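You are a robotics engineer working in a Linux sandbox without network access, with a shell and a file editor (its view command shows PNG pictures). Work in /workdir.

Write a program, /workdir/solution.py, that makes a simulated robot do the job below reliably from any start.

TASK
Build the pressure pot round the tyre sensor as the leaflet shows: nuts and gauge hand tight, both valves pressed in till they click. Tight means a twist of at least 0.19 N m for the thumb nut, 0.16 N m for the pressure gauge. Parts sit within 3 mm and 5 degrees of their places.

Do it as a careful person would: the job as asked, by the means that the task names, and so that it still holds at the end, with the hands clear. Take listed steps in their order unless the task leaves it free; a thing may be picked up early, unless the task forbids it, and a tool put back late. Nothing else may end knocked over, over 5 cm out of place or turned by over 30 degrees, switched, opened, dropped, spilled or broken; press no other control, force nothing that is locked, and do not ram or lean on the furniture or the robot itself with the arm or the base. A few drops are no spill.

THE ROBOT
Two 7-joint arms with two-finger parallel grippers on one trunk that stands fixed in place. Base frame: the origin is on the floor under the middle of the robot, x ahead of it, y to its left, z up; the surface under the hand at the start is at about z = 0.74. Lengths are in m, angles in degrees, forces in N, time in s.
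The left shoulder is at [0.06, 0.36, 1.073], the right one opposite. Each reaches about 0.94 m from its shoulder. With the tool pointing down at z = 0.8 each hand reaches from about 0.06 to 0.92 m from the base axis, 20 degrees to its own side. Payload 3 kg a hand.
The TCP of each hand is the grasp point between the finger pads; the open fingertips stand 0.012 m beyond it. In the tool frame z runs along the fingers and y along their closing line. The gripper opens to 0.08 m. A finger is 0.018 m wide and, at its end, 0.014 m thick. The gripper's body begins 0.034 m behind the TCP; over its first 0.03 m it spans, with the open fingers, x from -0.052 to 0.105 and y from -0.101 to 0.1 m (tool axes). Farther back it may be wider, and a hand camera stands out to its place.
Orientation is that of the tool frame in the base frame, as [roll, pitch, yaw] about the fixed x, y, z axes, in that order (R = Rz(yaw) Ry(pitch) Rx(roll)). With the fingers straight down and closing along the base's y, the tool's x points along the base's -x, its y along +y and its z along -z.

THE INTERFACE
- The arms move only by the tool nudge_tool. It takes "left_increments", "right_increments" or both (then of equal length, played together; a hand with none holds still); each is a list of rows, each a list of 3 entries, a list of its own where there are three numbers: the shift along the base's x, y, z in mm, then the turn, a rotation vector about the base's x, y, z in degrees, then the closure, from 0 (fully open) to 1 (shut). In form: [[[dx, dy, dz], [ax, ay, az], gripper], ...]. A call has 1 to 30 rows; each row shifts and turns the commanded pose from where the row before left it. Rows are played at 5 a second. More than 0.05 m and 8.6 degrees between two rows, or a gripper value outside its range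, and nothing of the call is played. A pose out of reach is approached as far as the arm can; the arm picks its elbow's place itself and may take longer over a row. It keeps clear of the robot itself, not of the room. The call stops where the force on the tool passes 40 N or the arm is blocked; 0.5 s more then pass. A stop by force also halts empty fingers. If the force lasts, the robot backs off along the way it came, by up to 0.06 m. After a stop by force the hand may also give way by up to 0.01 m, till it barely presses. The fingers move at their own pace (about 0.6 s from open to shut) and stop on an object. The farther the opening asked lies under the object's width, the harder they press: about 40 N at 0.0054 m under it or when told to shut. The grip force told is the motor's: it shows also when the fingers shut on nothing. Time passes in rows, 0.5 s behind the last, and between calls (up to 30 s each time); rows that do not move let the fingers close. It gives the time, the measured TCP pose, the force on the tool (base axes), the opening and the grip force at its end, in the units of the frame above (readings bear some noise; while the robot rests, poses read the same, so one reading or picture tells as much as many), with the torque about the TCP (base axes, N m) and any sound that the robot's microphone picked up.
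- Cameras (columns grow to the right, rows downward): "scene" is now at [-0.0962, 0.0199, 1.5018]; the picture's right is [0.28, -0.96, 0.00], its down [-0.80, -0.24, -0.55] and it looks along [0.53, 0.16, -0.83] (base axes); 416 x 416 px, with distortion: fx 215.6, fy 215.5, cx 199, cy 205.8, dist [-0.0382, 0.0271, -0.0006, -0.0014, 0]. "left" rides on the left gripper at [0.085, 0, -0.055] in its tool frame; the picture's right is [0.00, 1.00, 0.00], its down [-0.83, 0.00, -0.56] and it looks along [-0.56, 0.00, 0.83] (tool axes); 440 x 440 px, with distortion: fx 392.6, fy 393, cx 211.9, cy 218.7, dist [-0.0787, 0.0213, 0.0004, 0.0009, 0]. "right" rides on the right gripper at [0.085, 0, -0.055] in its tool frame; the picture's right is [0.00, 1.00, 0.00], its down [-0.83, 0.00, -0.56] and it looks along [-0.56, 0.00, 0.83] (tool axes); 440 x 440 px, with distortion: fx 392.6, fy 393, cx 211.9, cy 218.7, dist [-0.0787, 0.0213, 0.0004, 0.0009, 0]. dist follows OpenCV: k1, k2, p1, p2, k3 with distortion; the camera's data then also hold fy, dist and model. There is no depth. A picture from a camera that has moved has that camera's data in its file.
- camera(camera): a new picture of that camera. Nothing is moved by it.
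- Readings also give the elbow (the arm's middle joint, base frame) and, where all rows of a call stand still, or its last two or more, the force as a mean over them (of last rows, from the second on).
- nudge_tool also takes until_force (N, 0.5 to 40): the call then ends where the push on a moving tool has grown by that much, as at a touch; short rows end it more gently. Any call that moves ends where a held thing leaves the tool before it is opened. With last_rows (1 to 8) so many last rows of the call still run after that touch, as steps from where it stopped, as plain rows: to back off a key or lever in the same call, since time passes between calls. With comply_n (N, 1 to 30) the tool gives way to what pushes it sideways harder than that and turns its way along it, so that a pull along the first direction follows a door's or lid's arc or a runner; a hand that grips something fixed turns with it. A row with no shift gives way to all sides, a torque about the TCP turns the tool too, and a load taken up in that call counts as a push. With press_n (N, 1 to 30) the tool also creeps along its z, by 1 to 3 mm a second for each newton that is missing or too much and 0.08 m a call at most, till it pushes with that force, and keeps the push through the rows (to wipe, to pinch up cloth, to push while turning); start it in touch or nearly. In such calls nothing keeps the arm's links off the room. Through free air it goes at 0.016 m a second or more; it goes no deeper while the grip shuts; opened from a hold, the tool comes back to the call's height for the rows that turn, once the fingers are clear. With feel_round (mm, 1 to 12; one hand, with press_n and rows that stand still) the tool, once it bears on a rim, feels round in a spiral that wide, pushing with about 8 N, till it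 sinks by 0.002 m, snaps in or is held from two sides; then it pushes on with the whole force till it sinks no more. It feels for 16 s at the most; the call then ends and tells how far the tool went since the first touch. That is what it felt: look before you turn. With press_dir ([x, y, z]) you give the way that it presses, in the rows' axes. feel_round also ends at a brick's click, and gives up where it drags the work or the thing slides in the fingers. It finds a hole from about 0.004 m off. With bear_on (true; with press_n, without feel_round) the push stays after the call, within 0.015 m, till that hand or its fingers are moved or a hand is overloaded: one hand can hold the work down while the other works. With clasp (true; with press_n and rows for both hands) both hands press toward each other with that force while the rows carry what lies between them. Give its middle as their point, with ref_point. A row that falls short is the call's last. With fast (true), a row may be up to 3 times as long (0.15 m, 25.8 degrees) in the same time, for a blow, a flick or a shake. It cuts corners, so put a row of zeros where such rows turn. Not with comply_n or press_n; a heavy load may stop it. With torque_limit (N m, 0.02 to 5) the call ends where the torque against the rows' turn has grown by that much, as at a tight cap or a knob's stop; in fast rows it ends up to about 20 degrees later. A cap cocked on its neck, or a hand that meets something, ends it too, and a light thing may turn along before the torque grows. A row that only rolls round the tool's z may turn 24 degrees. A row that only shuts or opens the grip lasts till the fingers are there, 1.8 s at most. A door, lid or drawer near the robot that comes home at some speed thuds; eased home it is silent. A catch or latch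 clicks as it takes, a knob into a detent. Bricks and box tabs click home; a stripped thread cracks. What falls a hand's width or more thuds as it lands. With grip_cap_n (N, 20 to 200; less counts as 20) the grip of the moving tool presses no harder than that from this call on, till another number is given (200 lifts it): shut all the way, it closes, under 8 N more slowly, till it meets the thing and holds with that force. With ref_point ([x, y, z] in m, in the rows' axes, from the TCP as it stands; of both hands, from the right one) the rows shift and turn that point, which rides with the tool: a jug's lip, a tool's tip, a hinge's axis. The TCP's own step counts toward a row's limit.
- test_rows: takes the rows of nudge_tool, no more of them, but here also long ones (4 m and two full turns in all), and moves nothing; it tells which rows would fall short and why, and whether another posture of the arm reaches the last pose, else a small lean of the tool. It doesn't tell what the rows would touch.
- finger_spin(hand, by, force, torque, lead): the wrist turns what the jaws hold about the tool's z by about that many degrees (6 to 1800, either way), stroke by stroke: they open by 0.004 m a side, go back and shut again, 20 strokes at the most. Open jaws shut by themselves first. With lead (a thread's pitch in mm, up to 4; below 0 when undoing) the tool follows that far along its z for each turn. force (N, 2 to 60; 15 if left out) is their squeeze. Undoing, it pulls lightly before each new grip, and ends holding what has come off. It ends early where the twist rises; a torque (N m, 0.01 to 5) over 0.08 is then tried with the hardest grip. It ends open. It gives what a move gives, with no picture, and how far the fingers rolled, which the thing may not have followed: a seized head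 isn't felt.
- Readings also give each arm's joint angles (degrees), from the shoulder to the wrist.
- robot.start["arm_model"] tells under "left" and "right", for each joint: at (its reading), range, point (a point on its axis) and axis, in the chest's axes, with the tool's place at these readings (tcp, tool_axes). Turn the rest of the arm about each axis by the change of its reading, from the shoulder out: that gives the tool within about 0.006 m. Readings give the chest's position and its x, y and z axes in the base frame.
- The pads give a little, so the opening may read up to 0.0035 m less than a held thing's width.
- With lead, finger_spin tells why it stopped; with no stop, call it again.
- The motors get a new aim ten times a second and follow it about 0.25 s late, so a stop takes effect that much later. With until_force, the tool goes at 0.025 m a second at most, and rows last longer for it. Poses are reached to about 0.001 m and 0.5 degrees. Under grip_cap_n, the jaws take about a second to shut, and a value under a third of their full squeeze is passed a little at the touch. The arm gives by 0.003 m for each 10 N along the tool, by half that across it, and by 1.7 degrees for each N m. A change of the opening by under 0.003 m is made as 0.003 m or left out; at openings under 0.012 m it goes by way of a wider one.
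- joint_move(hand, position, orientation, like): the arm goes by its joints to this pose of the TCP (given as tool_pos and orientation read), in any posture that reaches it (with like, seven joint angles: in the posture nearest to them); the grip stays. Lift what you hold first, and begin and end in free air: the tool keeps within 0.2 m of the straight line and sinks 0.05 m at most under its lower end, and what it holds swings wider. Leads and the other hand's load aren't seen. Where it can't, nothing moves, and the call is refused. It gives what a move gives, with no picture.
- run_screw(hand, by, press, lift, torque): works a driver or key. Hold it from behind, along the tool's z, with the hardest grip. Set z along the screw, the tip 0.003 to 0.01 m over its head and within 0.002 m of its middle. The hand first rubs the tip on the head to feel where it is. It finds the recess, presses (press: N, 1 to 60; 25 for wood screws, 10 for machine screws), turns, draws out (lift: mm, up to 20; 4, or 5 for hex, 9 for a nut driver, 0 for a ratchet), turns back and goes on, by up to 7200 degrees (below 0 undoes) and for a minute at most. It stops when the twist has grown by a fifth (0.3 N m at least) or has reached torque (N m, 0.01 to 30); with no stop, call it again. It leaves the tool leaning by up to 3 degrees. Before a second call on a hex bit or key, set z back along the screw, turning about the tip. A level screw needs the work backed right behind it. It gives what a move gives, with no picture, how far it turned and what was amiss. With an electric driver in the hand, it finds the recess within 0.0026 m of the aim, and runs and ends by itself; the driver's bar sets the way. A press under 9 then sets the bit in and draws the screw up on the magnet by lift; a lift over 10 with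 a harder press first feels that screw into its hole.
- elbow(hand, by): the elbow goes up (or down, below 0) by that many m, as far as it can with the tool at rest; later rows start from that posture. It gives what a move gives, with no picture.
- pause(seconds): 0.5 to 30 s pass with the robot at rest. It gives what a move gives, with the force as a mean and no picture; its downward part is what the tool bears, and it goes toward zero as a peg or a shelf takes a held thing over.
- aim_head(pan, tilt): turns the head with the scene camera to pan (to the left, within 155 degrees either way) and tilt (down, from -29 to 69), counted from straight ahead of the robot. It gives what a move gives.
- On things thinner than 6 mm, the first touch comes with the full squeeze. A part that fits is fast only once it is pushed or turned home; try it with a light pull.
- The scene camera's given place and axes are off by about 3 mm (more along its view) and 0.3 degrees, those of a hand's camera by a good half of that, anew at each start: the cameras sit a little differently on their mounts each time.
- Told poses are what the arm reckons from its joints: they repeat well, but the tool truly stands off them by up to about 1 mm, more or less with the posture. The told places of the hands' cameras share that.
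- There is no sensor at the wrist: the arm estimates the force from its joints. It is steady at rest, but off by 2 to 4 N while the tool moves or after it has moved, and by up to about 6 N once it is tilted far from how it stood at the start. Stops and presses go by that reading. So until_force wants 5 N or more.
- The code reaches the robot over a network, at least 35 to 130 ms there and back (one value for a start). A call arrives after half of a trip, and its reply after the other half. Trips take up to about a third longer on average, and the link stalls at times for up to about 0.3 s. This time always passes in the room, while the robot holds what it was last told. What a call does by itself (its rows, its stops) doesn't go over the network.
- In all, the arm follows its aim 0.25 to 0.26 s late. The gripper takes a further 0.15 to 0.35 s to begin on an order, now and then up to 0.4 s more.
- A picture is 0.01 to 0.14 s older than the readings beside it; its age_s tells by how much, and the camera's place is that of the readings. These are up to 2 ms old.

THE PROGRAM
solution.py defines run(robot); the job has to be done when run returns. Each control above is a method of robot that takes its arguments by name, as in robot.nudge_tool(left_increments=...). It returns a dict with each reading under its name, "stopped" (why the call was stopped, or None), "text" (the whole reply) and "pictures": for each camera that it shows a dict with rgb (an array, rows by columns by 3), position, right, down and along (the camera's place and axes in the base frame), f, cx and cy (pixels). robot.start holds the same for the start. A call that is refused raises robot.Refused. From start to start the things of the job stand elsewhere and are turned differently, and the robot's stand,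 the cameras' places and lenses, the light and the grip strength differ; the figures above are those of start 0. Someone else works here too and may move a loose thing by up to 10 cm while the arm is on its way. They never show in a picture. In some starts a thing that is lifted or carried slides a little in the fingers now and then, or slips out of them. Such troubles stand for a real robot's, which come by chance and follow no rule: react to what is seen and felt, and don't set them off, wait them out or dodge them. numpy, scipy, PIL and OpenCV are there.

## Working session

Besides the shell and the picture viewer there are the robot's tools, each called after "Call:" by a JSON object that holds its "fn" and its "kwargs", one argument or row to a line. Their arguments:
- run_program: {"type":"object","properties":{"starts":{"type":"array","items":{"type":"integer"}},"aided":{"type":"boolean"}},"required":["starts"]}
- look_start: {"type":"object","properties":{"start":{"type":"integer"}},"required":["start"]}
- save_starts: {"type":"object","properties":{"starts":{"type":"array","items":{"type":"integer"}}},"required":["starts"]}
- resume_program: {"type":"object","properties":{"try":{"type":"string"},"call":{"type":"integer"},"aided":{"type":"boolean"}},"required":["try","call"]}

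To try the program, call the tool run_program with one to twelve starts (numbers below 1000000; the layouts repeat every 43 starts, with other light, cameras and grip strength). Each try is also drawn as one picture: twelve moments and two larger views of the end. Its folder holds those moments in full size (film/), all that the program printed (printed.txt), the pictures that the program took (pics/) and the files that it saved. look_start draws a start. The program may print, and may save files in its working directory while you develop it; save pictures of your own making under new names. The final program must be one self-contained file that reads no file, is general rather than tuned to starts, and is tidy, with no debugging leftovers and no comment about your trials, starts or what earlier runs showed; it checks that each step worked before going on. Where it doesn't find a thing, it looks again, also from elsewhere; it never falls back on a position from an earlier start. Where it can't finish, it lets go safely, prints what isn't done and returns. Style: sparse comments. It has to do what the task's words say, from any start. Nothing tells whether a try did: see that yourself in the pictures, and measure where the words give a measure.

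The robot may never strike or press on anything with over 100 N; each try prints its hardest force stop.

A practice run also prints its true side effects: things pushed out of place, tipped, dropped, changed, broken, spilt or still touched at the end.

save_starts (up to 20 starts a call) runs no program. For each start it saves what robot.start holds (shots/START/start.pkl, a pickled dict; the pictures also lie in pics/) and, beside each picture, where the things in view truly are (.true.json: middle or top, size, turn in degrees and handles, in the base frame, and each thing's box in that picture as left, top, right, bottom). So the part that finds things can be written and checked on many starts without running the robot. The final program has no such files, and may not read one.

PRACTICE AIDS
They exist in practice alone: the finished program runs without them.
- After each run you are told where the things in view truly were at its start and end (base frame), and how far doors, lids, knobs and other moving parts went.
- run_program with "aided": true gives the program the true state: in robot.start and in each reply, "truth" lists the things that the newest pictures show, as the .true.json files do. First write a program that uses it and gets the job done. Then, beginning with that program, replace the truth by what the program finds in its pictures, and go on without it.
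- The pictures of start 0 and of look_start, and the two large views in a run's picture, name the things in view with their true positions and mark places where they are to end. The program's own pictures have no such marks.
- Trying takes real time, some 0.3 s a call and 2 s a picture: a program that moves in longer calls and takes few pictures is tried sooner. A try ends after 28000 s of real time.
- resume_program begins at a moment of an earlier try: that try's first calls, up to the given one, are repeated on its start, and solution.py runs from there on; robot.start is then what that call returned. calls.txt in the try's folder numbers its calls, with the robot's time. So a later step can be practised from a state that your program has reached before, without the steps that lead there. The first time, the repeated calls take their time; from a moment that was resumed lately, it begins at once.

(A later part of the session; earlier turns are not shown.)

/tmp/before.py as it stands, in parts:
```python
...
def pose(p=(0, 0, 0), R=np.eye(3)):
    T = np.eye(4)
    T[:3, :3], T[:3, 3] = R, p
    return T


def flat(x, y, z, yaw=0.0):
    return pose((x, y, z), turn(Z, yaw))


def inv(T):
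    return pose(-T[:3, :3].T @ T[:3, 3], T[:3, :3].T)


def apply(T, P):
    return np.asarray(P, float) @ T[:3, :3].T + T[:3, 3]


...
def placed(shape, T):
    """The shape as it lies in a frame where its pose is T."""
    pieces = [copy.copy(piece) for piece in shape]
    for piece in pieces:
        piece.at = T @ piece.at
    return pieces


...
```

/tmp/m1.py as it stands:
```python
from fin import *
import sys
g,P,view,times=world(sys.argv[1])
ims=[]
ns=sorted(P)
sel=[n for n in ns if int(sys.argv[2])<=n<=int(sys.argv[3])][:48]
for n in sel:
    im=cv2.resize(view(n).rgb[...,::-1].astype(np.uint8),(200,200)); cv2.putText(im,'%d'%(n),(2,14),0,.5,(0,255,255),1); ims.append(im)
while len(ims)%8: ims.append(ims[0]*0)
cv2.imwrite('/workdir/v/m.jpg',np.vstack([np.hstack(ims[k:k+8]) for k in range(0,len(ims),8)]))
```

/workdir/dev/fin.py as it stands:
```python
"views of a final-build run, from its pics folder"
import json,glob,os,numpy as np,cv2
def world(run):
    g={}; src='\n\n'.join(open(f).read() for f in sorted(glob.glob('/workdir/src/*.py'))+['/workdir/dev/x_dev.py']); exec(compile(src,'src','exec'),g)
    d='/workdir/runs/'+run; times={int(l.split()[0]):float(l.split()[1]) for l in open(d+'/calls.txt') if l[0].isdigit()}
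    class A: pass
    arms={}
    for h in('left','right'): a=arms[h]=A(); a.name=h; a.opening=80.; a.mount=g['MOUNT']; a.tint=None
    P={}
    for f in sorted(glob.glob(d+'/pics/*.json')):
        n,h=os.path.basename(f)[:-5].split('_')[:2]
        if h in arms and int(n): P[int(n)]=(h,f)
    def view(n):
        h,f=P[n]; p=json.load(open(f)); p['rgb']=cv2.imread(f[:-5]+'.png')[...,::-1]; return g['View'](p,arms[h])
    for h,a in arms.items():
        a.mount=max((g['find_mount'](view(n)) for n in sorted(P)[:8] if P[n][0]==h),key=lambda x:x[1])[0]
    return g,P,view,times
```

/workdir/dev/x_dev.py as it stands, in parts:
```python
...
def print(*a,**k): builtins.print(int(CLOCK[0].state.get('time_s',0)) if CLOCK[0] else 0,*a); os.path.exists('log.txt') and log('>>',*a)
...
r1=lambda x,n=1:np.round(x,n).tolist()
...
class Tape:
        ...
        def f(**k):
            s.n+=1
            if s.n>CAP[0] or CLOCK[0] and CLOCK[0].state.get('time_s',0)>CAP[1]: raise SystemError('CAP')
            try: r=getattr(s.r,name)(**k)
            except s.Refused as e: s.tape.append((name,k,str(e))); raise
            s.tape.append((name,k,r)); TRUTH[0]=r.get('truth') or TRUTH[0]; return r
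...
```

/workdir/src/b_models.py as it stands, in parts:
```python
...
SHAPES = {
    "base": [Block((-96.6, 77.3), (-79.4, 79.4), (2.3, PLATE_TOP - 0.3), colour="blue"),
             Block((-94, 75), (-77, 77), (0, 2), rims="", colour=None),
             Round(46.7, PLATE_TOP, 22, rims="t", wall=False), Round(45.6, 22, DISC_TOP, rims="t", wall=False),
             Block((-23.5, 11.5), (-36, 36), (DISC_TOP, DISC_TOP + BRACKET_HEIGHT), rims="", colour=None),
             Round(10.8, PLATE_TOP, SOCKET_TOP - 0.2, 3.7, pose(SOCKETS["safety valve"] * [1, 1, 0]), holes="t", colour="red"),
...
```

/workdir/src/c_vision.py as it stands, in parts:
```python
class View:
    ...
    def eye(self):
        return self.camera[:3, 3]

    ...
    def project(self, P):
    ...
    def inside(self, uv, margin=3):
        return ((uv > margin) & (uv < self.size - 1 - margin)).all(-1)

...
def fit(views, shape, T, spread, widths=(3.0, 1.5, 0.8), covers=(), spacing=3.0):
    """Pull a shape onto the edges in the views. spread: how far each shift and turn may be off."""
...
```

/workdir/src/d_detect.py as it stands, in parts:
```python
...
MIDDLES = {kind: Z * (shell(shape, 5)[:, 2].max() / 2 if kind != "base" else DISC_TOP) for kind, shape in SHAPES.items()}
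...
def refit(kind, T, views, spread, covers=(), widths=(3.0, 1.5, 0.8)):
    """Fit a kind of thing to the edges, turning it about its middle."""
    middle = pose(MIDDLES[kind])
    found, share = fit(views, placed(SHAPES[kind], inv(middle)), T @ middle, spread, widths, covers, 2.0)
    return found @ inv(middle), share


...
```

Call:
{"fn": "run_program", "kwargs": {
  "starts": [935722,786490,95169,272309]
}}

```text
start 935722: the program ran to its end; ended at 1684 s after 791 calls; force stops 0; side effects: none; picture: runs/047_start935722/film.png
truly, at the start (base frame, m): pot base middle [0.602, 0.046, 0.804], turned -90.0 degrees; sealed tyre sensor middle [0.465, 0.182, 0.764], turned 158.0 degrees; rubber seal middle [0.699, 0.376, 0.761], turned -90.0 degrees; pot tube middle [0.679, 0.214, 0.778], turned 84.0 degrees; rubber seal middle [0.549, 0.377, 0.761], turned -90.0 degrees; pot lid middle [0.698, -0.145, 0.773], turned -90.0 degrees; thick washer middle [0.576, -0.104, 0.76], turned -90.0 degrees; thick washer middle [0.575, -0.159, 0.76], turned -90.0 degrees; thick washer middle [0.575, -0.214, 0.76], turned -90.0 degrees; thumb nut middle [0.5, -0.064, 0.758], turned 60.0 degrees; thumb nut middle [0.552, 0.161, 0.758], turned -52.0 degrees; thumb nut middle [0.453, -0.058, 0.758], turned -166.0 degrees; pressure gauge middle [0.704, -0.285, 0.776], turned -90.0 degrees; filler valve middle [0.481, -0.319, 0.76], turned 93.0 degrees; safety valve middle [0.603, -0.251, 0.76], turned 170.0 degrees; beige parts board middle [0.612, 0.046, 0.753], turned -90.0 degrees
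truly, at the end (base frame, m): pot base middle [0.602, 0.046, 0.804], turned -91.0 degrees; rubber seal middle [0.611, 0.046, 0.769], turned -150.0 degrees; pot tube middle [0.612, 0.046, 0.799], turned 78.0 degrees; pot lid middle [0.607, 0.038, 0.846], turned 149.0 degrees; thick washer middle [0.58, -0.007, 0.841], turned 146.0 degrees; thumb nut middle [0.581, 0.099, 0.85], turned -168.0 degrees; thumb nut middle [0.58, -0.007, 0.85], turned 31.0 degrees; pressure gauge middle [0.611, 0.045, 0.87], turned 71.0 degrees; safety valve middle [0.533, -0.009, 0.788], turned 128.0 degrees
tube: the tube slipped out of the fingers
seal: the seal does not sit in its place
seal: the seal does not sit in its place
washer: the washer slipped out of the fingers
nut: tightened with 0.29 N m
nut: tightened with 0.35 N m
nut: tightened with 0.34 N m
gauge: tightened with 0.34 N m
The pot is built.

start 786490: the program ran to its end; ended at 1862 s after 824 calls; force stops 0; side effects: none; picture: runs/047_start786490/film.png
truly, at the start (base frame, m): pot base middle [0.54, 0.135, 0.804], turned -91.0 degrees; sealed tyre sensor middle [0.394, 0.086, 0.764], turned 161.0 degrees; rubber seal middle [0.643, 0.463, 0.761], turned -91.0 degrees; pot tube middle [0.567, 0.317, 0.778], turned 179.0 degrees; rubber seal middle [0.493, 0.467, 0.761], turned -91.0 degrees; pot lid middle [0.633, -0.057, 0.773], turned -91.0 degrees; thumb nut middle [0.704, 0.16, 0.758], turned 59.0 degrees; thumb nut middle [0.395, -0.107, 0.758], turned 17.0 degrees; pressure gauge middle [0.637, -0.197, 0.776], turned -91.0 degrees; filler valve middle [0.457, -0.255, 0.76], turned 34.0 degrees; beige parts board middle [0.55, 0.135, 0.753], turned -91.0 degrees; pressure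 pot leaflet middle [0.841, 0.142, 0.873], turned -91.0 degrees
truly, at the end (base frame, m): pot base middle [0.539, 0.135, 0.804], turned -92.0 degrees; sealed tyre sensor middle [0.56, 0.133, 0.79], turned -92.0 degrees; rubber seal middle [0.548, 0.134, 0.769], turned -152.0 degrees; pot tube middle [0.548, 0.134, 0.799], turned 160.0 degrees; rubber seal middle [0.547, 0.134, 0.829], turned 89.0 degrees; pot lid middle [0.545, 0.142, 0.846], turned 28.0 degrees; thick washer middle [0.519, 0.188, 0.841], turned -85.0 degrees; thick washer middle [0.609, 0.133, 0.841], turned -49.0 degrees; thick washer middle [0.516, 0.082, 0.841], turned -54.0 degrees; thumb nut middle [0.609, 0.132, 0.85], turned -113.0 degrees; thumb nut middle [0.516, 0.082, 0.85], turned 84.0 degrees; thumb nut middle [0.519, 0.188, 0.85], turned 78.0 degrees; pressure gauge middle [0.549, 0.135, 0.87], turned 100.0 degrees; filler valve middle [0.472, 0.192, 0.793], turned 171.0 degrees; safety valve middle [0.469, 0.082, 0.788], turned 165.0 degrees
safety valve: the safety valve slipped out of the fingers
safety valve: the safety valve slipped out of the fingers
safety valve: the safety valve does not stand in its socket
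sensor: the sensor slipped out of the fingers
seal: the seal slipped out of the fingers
nut: tightened with 0.47 N m
nut: tightened with 0.51 N m
nut: tightened with 0.39 N m
gauge: the gauge slipped out of the fingers
gauge: tightened with 0.35 N m
The pot is built.

start 95169: the program ran to its end; ended at 1717 s after 730 calls; force stops 0; side effects: none; picture: runs/047_start95169/film.png
truly, at the start (base frame, m): pot base middle [0.52, -0.022, 0.804], turned -96.0 degrees; sealed tyre sensor middle [0.696, 0.071, 0.764], turned 67.0 degrees; rubber seal middle [0.697, 0.345, 0.761], turned -90.0 degrees; pot tube middle [0.693, 0.2, 0.778], turned -90.0 degrees; rubber seal middle [0.547, 0.344, 0.761], turned -90.0 degrees; pot lid middle [0.704, -0.175, 0.773], turned -90.0 degrees; thick washer middle [0.58, -0.136, 0.76], turned -90.0 degrees; thick washer middle [0.581, -0.191, 0.76], turned -90.0 degrees; thick washer middle [0.581, -0.246, 0.76], turned -90.0 degrees; thumb nut middle [0.441, 0.149, 0.752], turned -81.0 degrees; thumb nut middle [0.518, -0.296, 0.758], turned 35.0 degrees; thumb nut middle [0.658, -0.056, 0.758], turned 33.0 degrees; pressure gauge middle [0.712, -0.315, 0.776], turned -90.0 degrees; filler valve middle [0.528, -0.337, 0.76], turned -67.0 degrees; safety valve middle [0.446, -0.334, 0.757], turned 179.0 degrees; beige parts board middle [0.614, 0.014, 0.753], turned -90.0 degrees
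truly, at the end (base frame, m): pot base middle [0.52, -0.022, 0.804], turned -97.0 degrees; sealed tyre sensor middle [0.542, -0.024, 0.79], turned -98.0 degrees; rubber seal middle [0.529, -0.023, 0.829], turned -44.0 degrees; pot tube middle [0.529, -0.023, 0.799], turned -93.0 degrees; rubber seal middle [0.53, -0.023, 0.769], turned 86.0 degrees; pot lid middle [0.538, -0.024, 0.846], turned -97.0 degrees; thick washer middle [0.589, -0.031, 0.841], turned -21.0 degrees; thick washer middle [0.493, -0.072, 0.841], turned -135.0 degrees; thumb nut middle [0.492, -0.072, 0.85], turned 70.0 degrees; thumb nut middle [0.506, 0.033, 0.85], turned 44.0 degrees; thumb nut middle [0.59, -0.031, 0.85], turned -20.0 degrees; pressure gauge middle [0.53, -0.023, 0.87], turned 108.0 degrees; filler valve middle [0.459, 0.041, 0.793], turned -166.0 degrees; safety valve middle [0.445, -0.068, 0.788], turned 168.0 degrees
nut: tightened with 0.57 N m
nut: tightened with 0.34 N m
nut: tightened with 0.35 N m
gauge: tightened with 0.27 N m
The pot is built.

start 272309: the program ran to its end; ended at 1617 s after 695 calls; force stops 0; side effects: none; picture: runs/047_start272309/film.png
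truly, at the start (base frame, m): pot base middle [0.555, 0.14, 0.804], turned -90.0 degrees; sealed tyre sensor middle [0.402, 0.355, 0.764], turned -177.0 degrees; rubber seal middle [0.65, 0.47, 0.761], turned -90.0 degrees; pot tube middle [0.645, 0.325, 0.778], turned -90.0 degrees; rubber seal middle [0.5, 0.47, 0.761], turned -90.0 degrees; pot lid middle [0.653, -0.05, 0.773], turned -90.0 degrees; thumb nut middle [0.671, 0.11, 0.758], turned 166.0 degrees; thumb nut middle [0.417, -0.063, 0.758], turned 124.0 degrees; pressure gauge middle [0.66, -0.19, 0.776], turned -90.0 degrees; filler valve middle [0.417, -0.138, 0.76], turned 123.0 degrees; safety valve middle [0.473, -0.27, 0.753], turned -93.0 degrees; beige parts board middle [0.565, 0.14, 0.753], turned -90.0 degrees; pressure pot leaflet middle [0.86, 0.129, 0.873], turned -89.0 degrees
truly, at the end (base frame, m): pot base middle [0.556, 0.14, 0.804], turned -90.0 degrees; pot tube middle [0.565, 0.139, 0.799], turned 161.0 degrees; rubber seal middle [0.566, 0.141, 0.769], turned -149.0 degrees; pot lid middle [0.562, 0.148, 0.846], turned 30.0 degrees; thumb nut middle [0.534, 0.088, 0.85], turned -83.0 degrees; pressure gauge middle [0.566, 0.141, 0.87], turned 139.0 degrees
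nut: tightened with 0.31 N m
nut: tightened with 0.34 N m
nut: tightened with 0.37 N m
gauge: tightened with 0.26 N m
The pot is built.
```

```bash
cd /workdir/dev; cat > sealchk.py <<'E'
"sealchk.py RUN x y yaw: the stack's offsets in the base's frame, from the last pictures of a run (true base middle in mm, yaw)"
from fin import *
import sys
g,P,view,times=world(sys.argv[1]); globals().update({k:v for k,v in g.items() if k not in('world','view','times','P','print')})
x,y,yaw=map(float,sys.argv[2:5]); B0=flat(x,y,751,yaw+90)@pose(10*X)
V=[]
for n in sorted(P)[-int(sys.argv[5]) if len(sys.argv)>5 else -16:]:
    v=view(n)
    if not v.inside(v.project(apply(B0,60*Z)),-60): continue
    m=pose(MIDDLES['base']); cov=[(SHAPES[k],B0@pose(z*Z)) for k,z in(('seal',16),('seal',76),('lid',81))]
    T,s=fit([v],placed(SHAPES['base'],inv(m)),B0@m,[1.5,1.5,.4,.05,.05,.7],(4,2,1.2,.8),cov,2)
    if s<.45: continue
    B=T@inv(m); v.camera=inv(B)@v.camera; v.covers=[(sh,inv(B)@U) for sh,U in v.covers]; V.append(v)
cov=[(SHAPES['base'],np.eye(4)),(SHAPES['lid'],pose(81*Z))]; out=[]
for kind,z in(('seal',16),('tube',21),('seal',76)):
    T,s=max((refit(kind,pose((dx,dy,z)),V,[2,2,.5,.2,.2,2],cov,(3,2,1.2,.8)) for dx,dy in((0,0),(-3,0),(1.5,2.6),(1.5,-2.6))),key=lambda f:f[1])
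    out.append('%s%d %s (%.2f)'%(kind,z,r1(T[:2,3]),s))
print(sys.argv[1],len(V),'views:',' | '.join(out))
E
export PYTHONPATH=.:$PYTHONPATH OFFLINE=1; (python3 sealchk.py 046_start935679 603 45 -91;python3 sealchk.py 046_start934720 530 102 -90; python3 sealchk.py 046_start978334 655 40 -90; python3 sealchk.py 046_start413889 606 90 -90) & (python3 sealchk.py 047_start935722 602 46 -91; python3 sealchk.py 047_start786490 539 135 -92; python3 sealchk.py 047_start95169 520 -22 -97; python3 sealchk.py 047_start272309 556 140 -90); wait
```

```text
046_start935679 12 views: seal16 [0.1, 0.6] (0.63) | tube21 [-0.4, 0.6] (0.65) | seal76 [-2.5, 0.3] (0.45)
047_start935722 13 views: seal16 [-0.2, 0.6] (0.58) | tube21 [0.7, 0.3] (0.64) | seal76 [-0.4, 0.0] (0.52)
047_start786490 9 views: seal16 [-0.4, -0.7] (0.60) | tube21 [-0.6, -0.7] (0.66) | seal76 [-1.2, 0.5] (0.45)
046_start934720 12 views: seal16 [0.2, 0.3] (0.54) | tube21 [-0.5, 0.3] (0.62) | seal76 [-2.0, 0.7] (0.64)
046_start978334 11 views: seal16 [-0.5, 0.1] (0.62) | tube21 [-0.1, 0.4] (0.66) | seal76 [-0.3, -0.4] (0.48)
047_start95169 12 views: seal16 [-0.1, 0.6] (0.63) | tube21 [-0.5, 0.4] (0.60) | seal76 [-0.4, 0.4] (0.57)
047_start272309 13 views: seal16 [0.2, 0.6] (0.60) | tube21 [-0.2, -1.0] (0.59) | seal76 [0.2, -0.3] (0.71)
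046_start413889 13 views: seal16 [0.4, 0.4] (0.52) | tube21 [0.3, 0.1] (0.60) | seal76 [-2.1, 1.1] (0.57)
```

```bash
cd /workdir/dev; export PYTHONPATH=.:$PYTHONPATH; OFFLINE=1 python3 /tmp/m1.py 047_start935722 200 450
```

```text
(no output)
```

View /workdir/v/m.jpg

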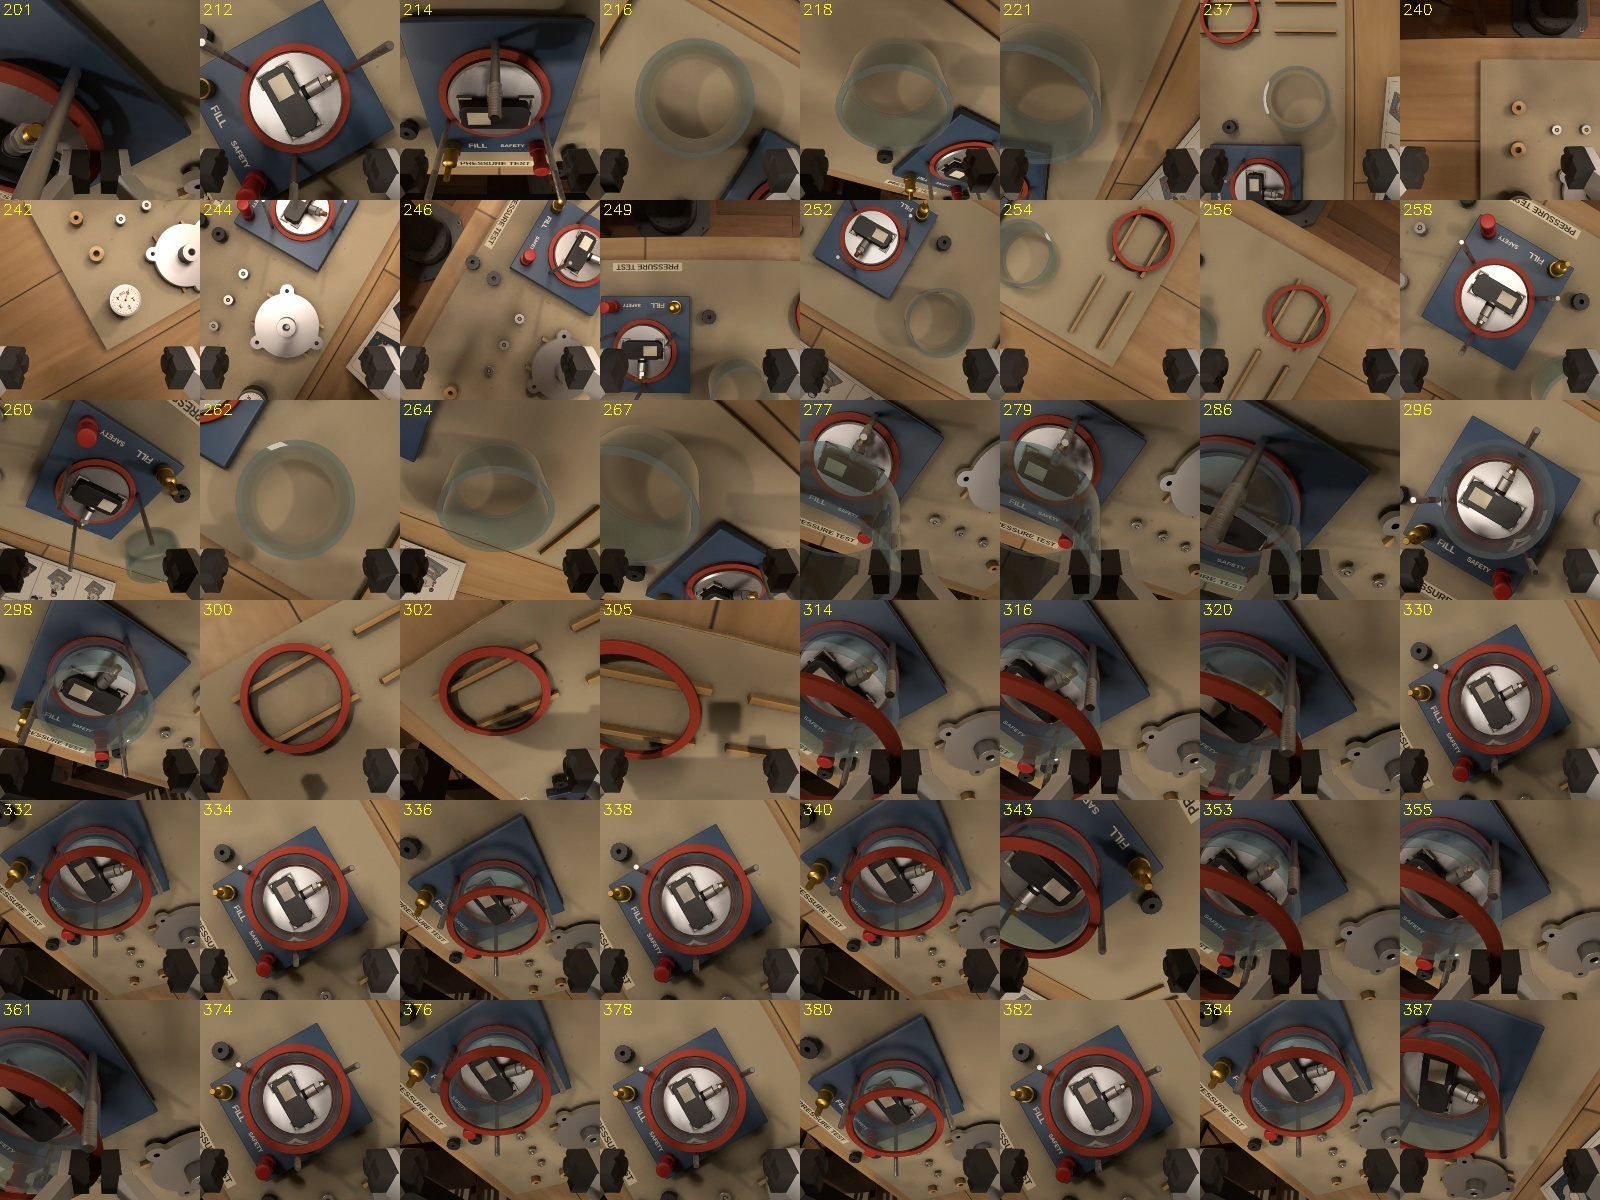

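```bash
cd /workdir; cmp solution.py /tmp/final_1405.py && echo same; wc -l solution.py; python3 /tmp/lint.py; ls
```

```text
same
2235 solution.py
unused top []
unused local lines {'eye'}
unused local lines {'eye'}
unused local snug {'seat'}
attrs never read []
max line 140 0
triple blank 0
dev
pics
runs
shots
solution.py
src
start0
v
```

Call:
{"fn": "run_program", "kwargs": {
  "starts": [801522,179845,322872,178304]
}}

```text
start 801522: the program ran to its end; ended at 1608 s after 678 calls; force stops 0; side effects: none; picture: runs/048_start801522/film.png
truly, at the start (base frame, m): pot base middle [0.585, 0.176, 0.804], turned -88.0 degrees; sealed tyre sensor middle [0.455, 0.327, 0.764], turned 151.0 degrees; rubber seal middle [0.669, 0.509, 0.761], turned -88.0 degrees; pot tube middle [0.688, 0.359, 0.778], turned 180.0 degrees; rubber seal middle [0.519, 0.505, 0.761], turned -88.0 degrees; pot lid middle [0.688, -0.011, 0.773], turned -88.0 degrees; thick washer middle [0.564, 0.026, 0.76], turned -88.0 degrees; thick washer middle [0.565, -0.029, 0.76], turned -88.0 degrees; thick washer middle [0.567, -0.084, 0.76], turned -88.0 degrees; thumb nut middle [0.46, 0.153, 0.758], turned 88.0 degrees; thumb nut middle [0.73, 0.098, 0.758], turned 154.0 degrees; thumb nut middle [0.455, 0.015, 0.758], turned -59.0 degrees; pressure gauge middle [0.699, -0.15, 0.776], turned -88.0 degrees; filler valve middle [0.441, -0.077, 0.76], turned -113.0 degrees; safety valve middle [0.478, -0.173, 0.76], turned 77.0 degrees; beige parts board middle [0.594, 0.177, 0.753], turned -88.0 degrees
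truly, at the end (base frame, m): pot base middle [0.586, 0.173, 0.804], turned -89.0 degrees; sealed tyre sensor middle [0.607, 0.174, 0.79], turned -89.0 degrees; rubber seal middle [0.595, 0.173, 0.829], turned -112.0 degrees; pot tube middle [0.596, 0.173, 0.799], turned 95.0 degrees; rubber seal middle [0.595, 0.173, 0.769], turned -148.0 degrees; pot lid middle [0.603, 0.173, 0.846], turned -89.0 degrees; thick washer middle [0.563, 0.225, 0.841], turned -101.0 degrees; thumb nut middle [0.565, 0.12, 0.85], turned 62.0 degrees; thumb nut middle [0.564, 0.226, 0.85], turned 157.0 degrees; thumb nut middle [0.656, 0.174, 0.85], turned -11.0 degrees; pressure gauge middle [0.595, 0.173, 0.87], turned 78.0 degrees; filler valve middle [0.516, 0.227, 0.793], turned 145.0 degrees; safety valve middle [0.518, 0.117, 0.788], turned -93.0 degrees
nut: tightened with 0.40 N m
nut: tightened with 0.30 N m
nut: tightened with 0.57 N m
gauge: tightened with 0.28 N m
The pot is built.

start 179845: the program ran to its end; ended at 1679 s after 677 calls; force stops 0; side effects: none; picture: runs/048_start179845/film.png
truly, at the start (base frame, m): pot base middle [0.581, 0.011, 0.804], turned -91.0 degrees; sealed tyre sensor middle [0.427, -0.041, 0.764], turned 87.0 degrees; rubber seal middle [0.683, 0.339, 0.761], turned -91.0 degrees; pot tube middle [0.674, 0.194, 0.778], turned -91.0 degrees; rubber seal middle [0.533, 0.342, 0.761], turned -91.0 degrees; pot lid middle [0.674, -0.181, 0.773], turned -91.0 degrees; thick washer middle [0.549, -0.248, 0.76], turned -91.0 degrees; thumb nut middle [0.596, -0.354, 0.758], turned -107.0 degrees; thumb nut middle [0.47, -0.37, 0.758], turned -149.0 degrees; pressure gauge middle [0.677, -0.321, 0.776], turned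 -91.0 degrees; filler valve middle [0.537, -0.377, 0.76], turned 71.0 degrees; safety valve middle [0.509, -0.244, 0.76], turned 177.0 degrees; beige parts board middle [0.59, 0.011, 0.753], turned -91.0 degrees
truly, at the end (base frame, m): pot base middle [0.579, 0.01, 0.804], turned -91.0 degrees; sealed tyre sensor middle [0.602, 0.009, 0.79], turned -91.0 degrees; rubber seal middle [0.588, 0.01, 0.829], turned 136.0 degrees; pot tube middle [0.589, 0.01, 0.799], turned -171.0 degrees; rubber seal middle [0.589, 0.009, 0.769], turned -142.0 degrees; pot lid middle [0.585, 0.002, 0.846], turned 149.0 degrees; thick washer middle [0.65, 0.008, 0.841], turned -111.0 degrees; thick washer middle [0.56, 0.063, 0.841], turned -78.0 degrees; thick washer middle [0.557, -0.042, 0.841], turned -72.0 degrees; thumb nut middle [0.65, 0.008, 0.85], turned 110.0 degrees; thumb nut middle [0.557, -0.043, 0.85], turned -3.0 degrees; thumb nut middle [0.56, 0.063, 0.85], turned -10.0 degrees; pressure gauge middle [0.59, 0.009, 0.87], turned 87.0 degrees; filler valve middle [0.512, 0.066, 0.793], turned -171.0 degrees; safety valve middle [0.51, -0.044, 0.788], turned 158.0 degrees
nut: tightened with 0.40 N m
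nut: tightened with 0.33 N m
nut: tightened with 0.33 N m
gauge: tightened with 0.29 N m
The pot is built.

start 322872: the program ran to its end; ended at 1738 s after 719 calls; force stops 0; side effects: none; picture: runs/048_start322872/film.png
truly, at the start (base frame, m): pot base middle [0.485, 0.137, 0.804], turned -89.0 degrees; sealed tyre sensor middle [0.46, 0.29, 0.764], turned -86.0 degrees; rubber seal middle [0.574, 0.469, 0.761], turned -89.0 degrees; pot tube middle [0.572, 0.324, 0.778], turned -89.0 degrees; rubber seal middle [0.425, 0.466, 0.761], turned -89.0 degrees; pot lid middle [0.586, -0.051, 0.773], turned -89.0 degrees; thumb nut middle [0.35, -0.059, 0.758], turned -54.0 degrees; thumb nut middle [0.367, 0.175, 0.758], turned -179.0 degrees; thumb nut middle [0.38, -0.215, 0.758], turned 25.0 degrees; pressure gauge middle [0.595, -0.191, 0.776], turned -89.0 degrees; filler valve middle [0.343, -0.108, 0.76], turned 10.0 degrees; safety valve middle [0.347, -0.151, 0.76], turned -78.0 degrees; beige parts board middle [0.495, 0.138, 0.753], turned -89.0 degrees; pressure pot leaflet middle [0.847, 0.127, 0.873], turned -96.0 degrees
truly, at the end (base frame, m): pot base middle [0.485, 0.137, 0.804], turned -89.0 degrees; pot tube middle [0.496, 0.138, 0.799], turned 151.0 degrees; rubber seal middle [0.495, 0.138, 0.769], turned -148.0 degrees; pot lid middle [0.491, 0.144, 0.846], turned 31.0 degrees; thumb nut middle [0.465, 0.084, 0.85], turned 4.0 degrees; thumb nut middle [0.464, 0.189, 0.85], turned 93.0 degrees; pressure gauge middle [0.496, 0.137, 0.87], turned 76.0 degrees; filler valve middle [0.416, 0.191, 0.793], turned 113.0 degrees; safety valve middle [0.418, 0.081, 0.788], turned -84.0 degrees
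the fingers met something on the way to the filler valve
nut: tightened with 0.31 N m
nut: tightened with 0.36 N m
nut: tightened with 0.41 N m
gauge: tightened with 0.26 N m
The pot is built.

start 178304: the program ran to its end; ended at 1773 s after 702 calls; force stops 0; side effects: none; picture: runs/048_start178304/film.png
truly, at the start (base frame, m): pot base middle [0.505, 0.14, 0.804], turned -90.0 degrees; sealed tyre sensor middle [0.344, 0.212, 0.762], turned -180.0 degrees; rubber seal middle [0.6, 0.47, 0.761], turned -90.0 degrees; pot tube middle [0.57, 0.297, 0.778], turned 1.0 degrees; rubber seal middle [0.45, 0.47, 0.761], turned -90.0 degrees; pot lid middle [0.603, -0.05, 0.773], turned -90.0 degrees; thumb nut middle [0.372, 0.121, 0.758], turned 92.0 degrees; thumb nut middle [0.504, -0.245, 0.758], turned 134.0 degrees; thumb nut middle [0.415, 0.029, 0.758], turned -148.0 degrees; pressure gauge middle [0.61, -0.19, 0.776], turned -90.0 degrees; filler valve middle [0.356, -0.083, 0.76], turned -15.0 degrees; safety valve middle [0.477, -0.169, 0.76], turned 1.0 degrees; beige parts board middle [0.515, 0.14, 0.753], turned -90.0 degrees; pressure pot leaflet middle [0.841, 0.147, 0.873], turned -83.0 degrees
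truly, at the end (base frame, m): pot base middle [0.505, 0.14, 0.804], turned -90.0 degrees; rubber seal middle [0.514, 0.139, 0.769], turned -132.0 degrees; pot tube middle [0.515, 0.139, 0.799], turned -35.0 degrees; pot lid middle [0.51, 0.132, 0.846], turned 149.0 degrees; thick washer middle [0.483, 0.087, 0.841], turned -56.0 degrees; thumb nut middle [0.483, 0.087, 0.85], turned -116.0 degrees; thumb nut middle [0.484, 0.193, 0.85], turned 160.0 degrees; pressure gauge middle [0.514, 0.139, 0.87], turned 146.0 degrees; filler valve middle [0.437, 0.195, 0.793], turned 173.0 degrees; safety valve middle [0.436, 0.085, 0.788], turned -83.0 degrees
sensor: the base is not where it was
nut: tightened with 0.37 N m
nut: tightened with 0.42 N m
nut: tightened with 0.39 N m
gauge: tightened with 0.27 N m
The pot is built.
```

```bash
cd /workdir/dev; export PYTHONPATH=.:$PYTHONPATH OFFLINE=1; python3 sealchk.py 048_start322872 485 137 -89; python3 sealchk.py 048_start178304 505 140 -90; cat sealchk.py | head -60; ls /workdir/runs/048_start322872 /workdir/runs/048_start322872/film; cmp /workdir/solution.py /tmp/final_1405.py && echo same
```

```text
048_start322872 13 views: seal16 [0.3, 0.8] (0.59) | tube21 [0.6, 0.6] (0.66) | seal76 [0.4, -0.3] (0.49)
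048_start178304 12 views: seal16 [0.1, -0.7] (0.58) | tube21 [0.5, -0.7] (0.57) | seal76 [-0.2, -0.5] (0.57)
"sealchk.py RUN x y yaw: the stack's offsets in the base's frame, from the last pictures of a run (true base middle in mm, yaw)"
from fin import *
import sys
g,P,view,times=world(sys.argv[1]); globals().update({k:v for k,v in g.items() if k not in('world','view','times','P','print')})
x,y,yaw=map(float,sys.argv[2:5]); B0=flat(x,y,751,yaw+90)@pose(10*X)
V=[]
for n in sorted(P)[-int(sys.argv[5]) if len(sys.argv)>5 else -16:]:
    v=view(n)
    if not v.inside(v.project(apply(B0,60*Z)),-60): continue
    m=pose(MIDDLES['base']); cov=[(SHAPES[k],B0@pose(z*Z)) for k,z in(('seal',16),('seal',76),('lid',81))]
    T,s=fit([v],placed(SHAPES['base'],inv(m)),B0@m,[1.5,1.5,.4,.05,.05,.7],(4,2,1.2,.8),cov,2)
    if s<.45: continue
    B=T@inv(m); v.camera=inv(B)@v.camera; v.covers=[(sh,inv(B)@U) for sh,U in v.covers]; V.append(v)
cov=[(SHAPES['base'],np.eye(4)),(SHAPES['lid'],pose(81*Z))]; out=[]
for kind,z in(('seal',16),('tube',21),('seal',76)):
    T,s=max((refit(kind,pose((dx,dy,z)),V,[2,2,.5,.2,.2,2],cov,(3,2,1.2,.8)) for dx,dy in((0,0),(-3,0),(1.5,2.6),(1.5,-2.6))),key=lambda f:f[1])
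    out.append('%s%d %s (%.2f)'%(kind,z,r1(T[:2,3]),s))
print(sys.argv[1],len(V),'views:',' | '.join(out))
/workdir/runs/048_start322872:
calls.txt
film
film.png
pics
printed.txt
solution.py

/workdir/runs/048_start322872/film:
00_0s.png
01_28s.png
02_90s.png
03_155s.png
04_290s.png
05_419s.png
06_520s.png
07_717s.png
08_1021s.png
09_1275s.png
10_1526s.png
11_1738s.png
same
```

View /workdir/runs/048_start322872/film.png

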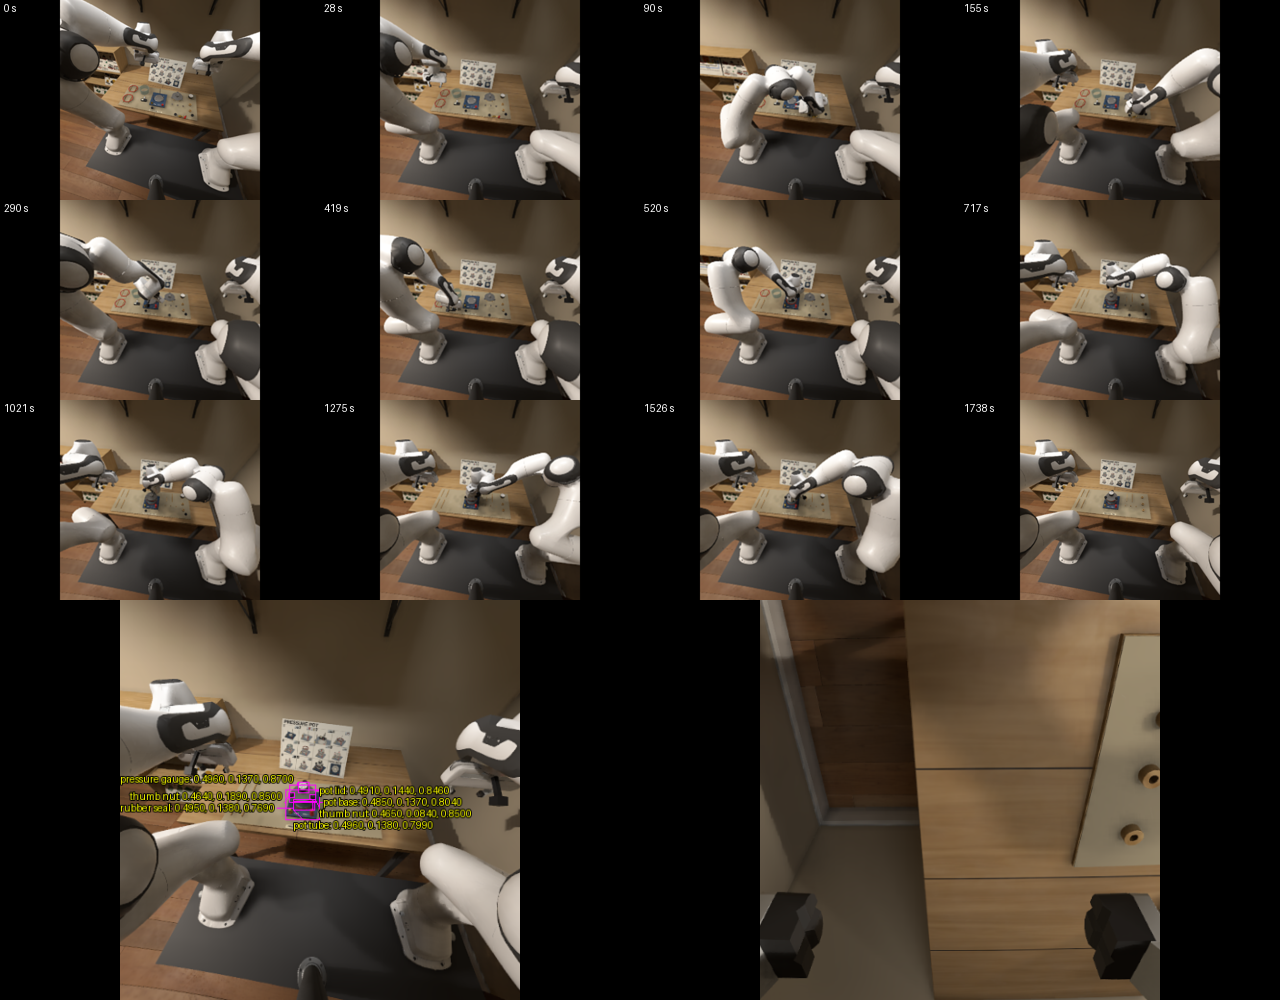

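View /workdir/runs/048_start178304/film.png

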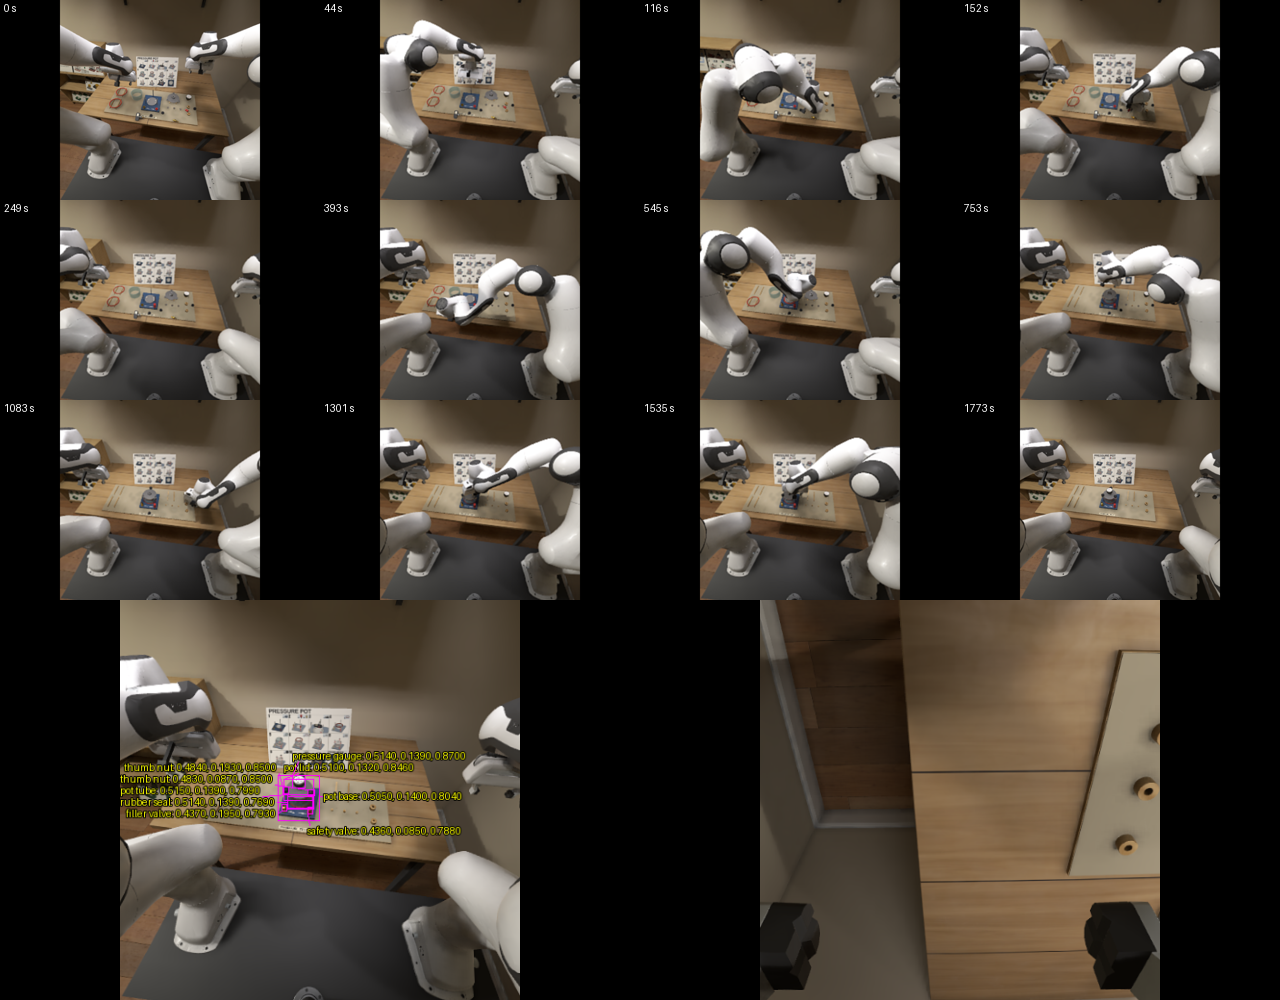

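```bash
cd /workdir; cat /tmp/m1.py; ls runs/048_start322872/pics/*.png | wc -l; ls runs/048_start322872/pics/*.png | tail -3; ls runs/048_start178304/pics/*.png | tail -3; cat runs/048_start178304/printed.txt | head; grep -n "the base is not where" -B22 -A6 solution.py | head -80
```

```text
from fin import *
import sys
g,P,view,times=world(sys.argv[1])
ims=[]
ns=sorted(P)
sel=[n for n in ns if int(sys.argv[2])<=n<=int(sys.argv[3])][:48]
for n in sel:
    im=cv2.resize(view(n).rgb[...,::-1].astype(np.uint8),(200,200)); cv2.putText(im,'%d'%(n),(2,14),0,.5,(0,255,255),1); ims.append(im)
while len(ims)%8: ims.append(ims[0]*0)
cv2.imwrite('/workdir/v/m.jpg',np.vstack([np.hstack(ims[k:k+8]) for k in range(0,len(ims),8)]))
137
runs/048_start322872/pics/757_right.png
runs/048_start322872/pics/759_right.png
runs/048_start322872/pics/761_right.png
runs/048_start178304/pics/740_right.png
runs/048_start178304/pics/742_right.png
runs/048_start178304/pics/744_right.png
sensor: the base is not where it was
nut: tightened with 0.37 N m
nut: tightened with 0.42 N m
nut: tightened with 0.39 N m
gauge: tightened with 0.27 N m
The pot is built.
1870-        cost = self.rate_spins(arm, thing, goal, arm.grasp, arm.grasp.width + 6, 25)
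1871-        seat = seat @ pose(R=SPINS[thing.kind][cost.argmin()])
1872-        if thing.kind in ("nut", "gauge"):
1873-            seat = seat @ pose(R=turn(Z, 280 - arm.chain.roll_room(arm.easiest(self.over(arm, seat, entry)))[0]))
1874-        if thing.kind == "lid":
1875-            T = self.over(arm, seat, entry + 50)
1876-            aside = shifted(T, -70 * T[:3, 0])
1877-            if np.isfinite(self.strain(arm, aside[None])[0]):
1878-                self.travel(arm, aside)
1879-                self.survey_grip(arm, True)
1880-        self.travel(arm, self.over(arm, seat, entry + 10))
1881-        self.survey_grip(arm, thing.kind != "lid")
1882-        arm.line(self.over(arm, seat, entry + 3))
1883-        self.survey_grip(arm, thing.kind != "lid")
1884-        arm.trim(self.over(arm, seat, entry + 3))
1885-        return arm, seat
1886-
1887-    def survey_grip(self, arm, with_base):
1888-        view = arm.picture()
1889-        self.study_grip(arm, view)
1890-        view.covers = view.covers + [(arm.held.shape, view.tool @ arm.hold)]
1891-        if with_base and not self.sight_base([view]):
1892:            raise Trouble("the base is not where it was")
1893-
1894-    def lower(self, arm, seat, height, force=7, stride=1.5):
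1895-        """Lower the held thing straight down to this height or a touch; gives the height that it got to."""
1896-        arm.guarded(shifted(arm.aim, (height - self.height(arm, seat)) * Z), force, stride)
1897-        return self.height(arm, seat)
1898-
```

```bash
cd /workdir/dev; export PYTHONPATH=.:$PYTHONPATH OFFLINE=1; cat > /tmp/m2.py <<'E'
from fin import *
import sys
rows=[]
for run in sys.argv[1:]:
    g,P,view,times=world(run)
    ns=sorted(P)
    sel=ns[38:62:2]+ns[-4:]
    ims=[]
    for n in sel:
        im=cv2.resize(view(n).rgb[...,::-1].astype(np.uint8),(240,240)); cv2.putText(im,'%s %d'%(run[-6:],n),(2,14),0,.5,(0,255,255),1); ims.append(im)
    rows+= [np.hstack(ims[:8]),np.hstack(ims[8:16])]
cv2.imwrite('/workdir/v/m.jpg',np.vstack(rows))
E
python3 /tmp/m2.py 048_start322872 048_start178304
```

```text
(no output)
```

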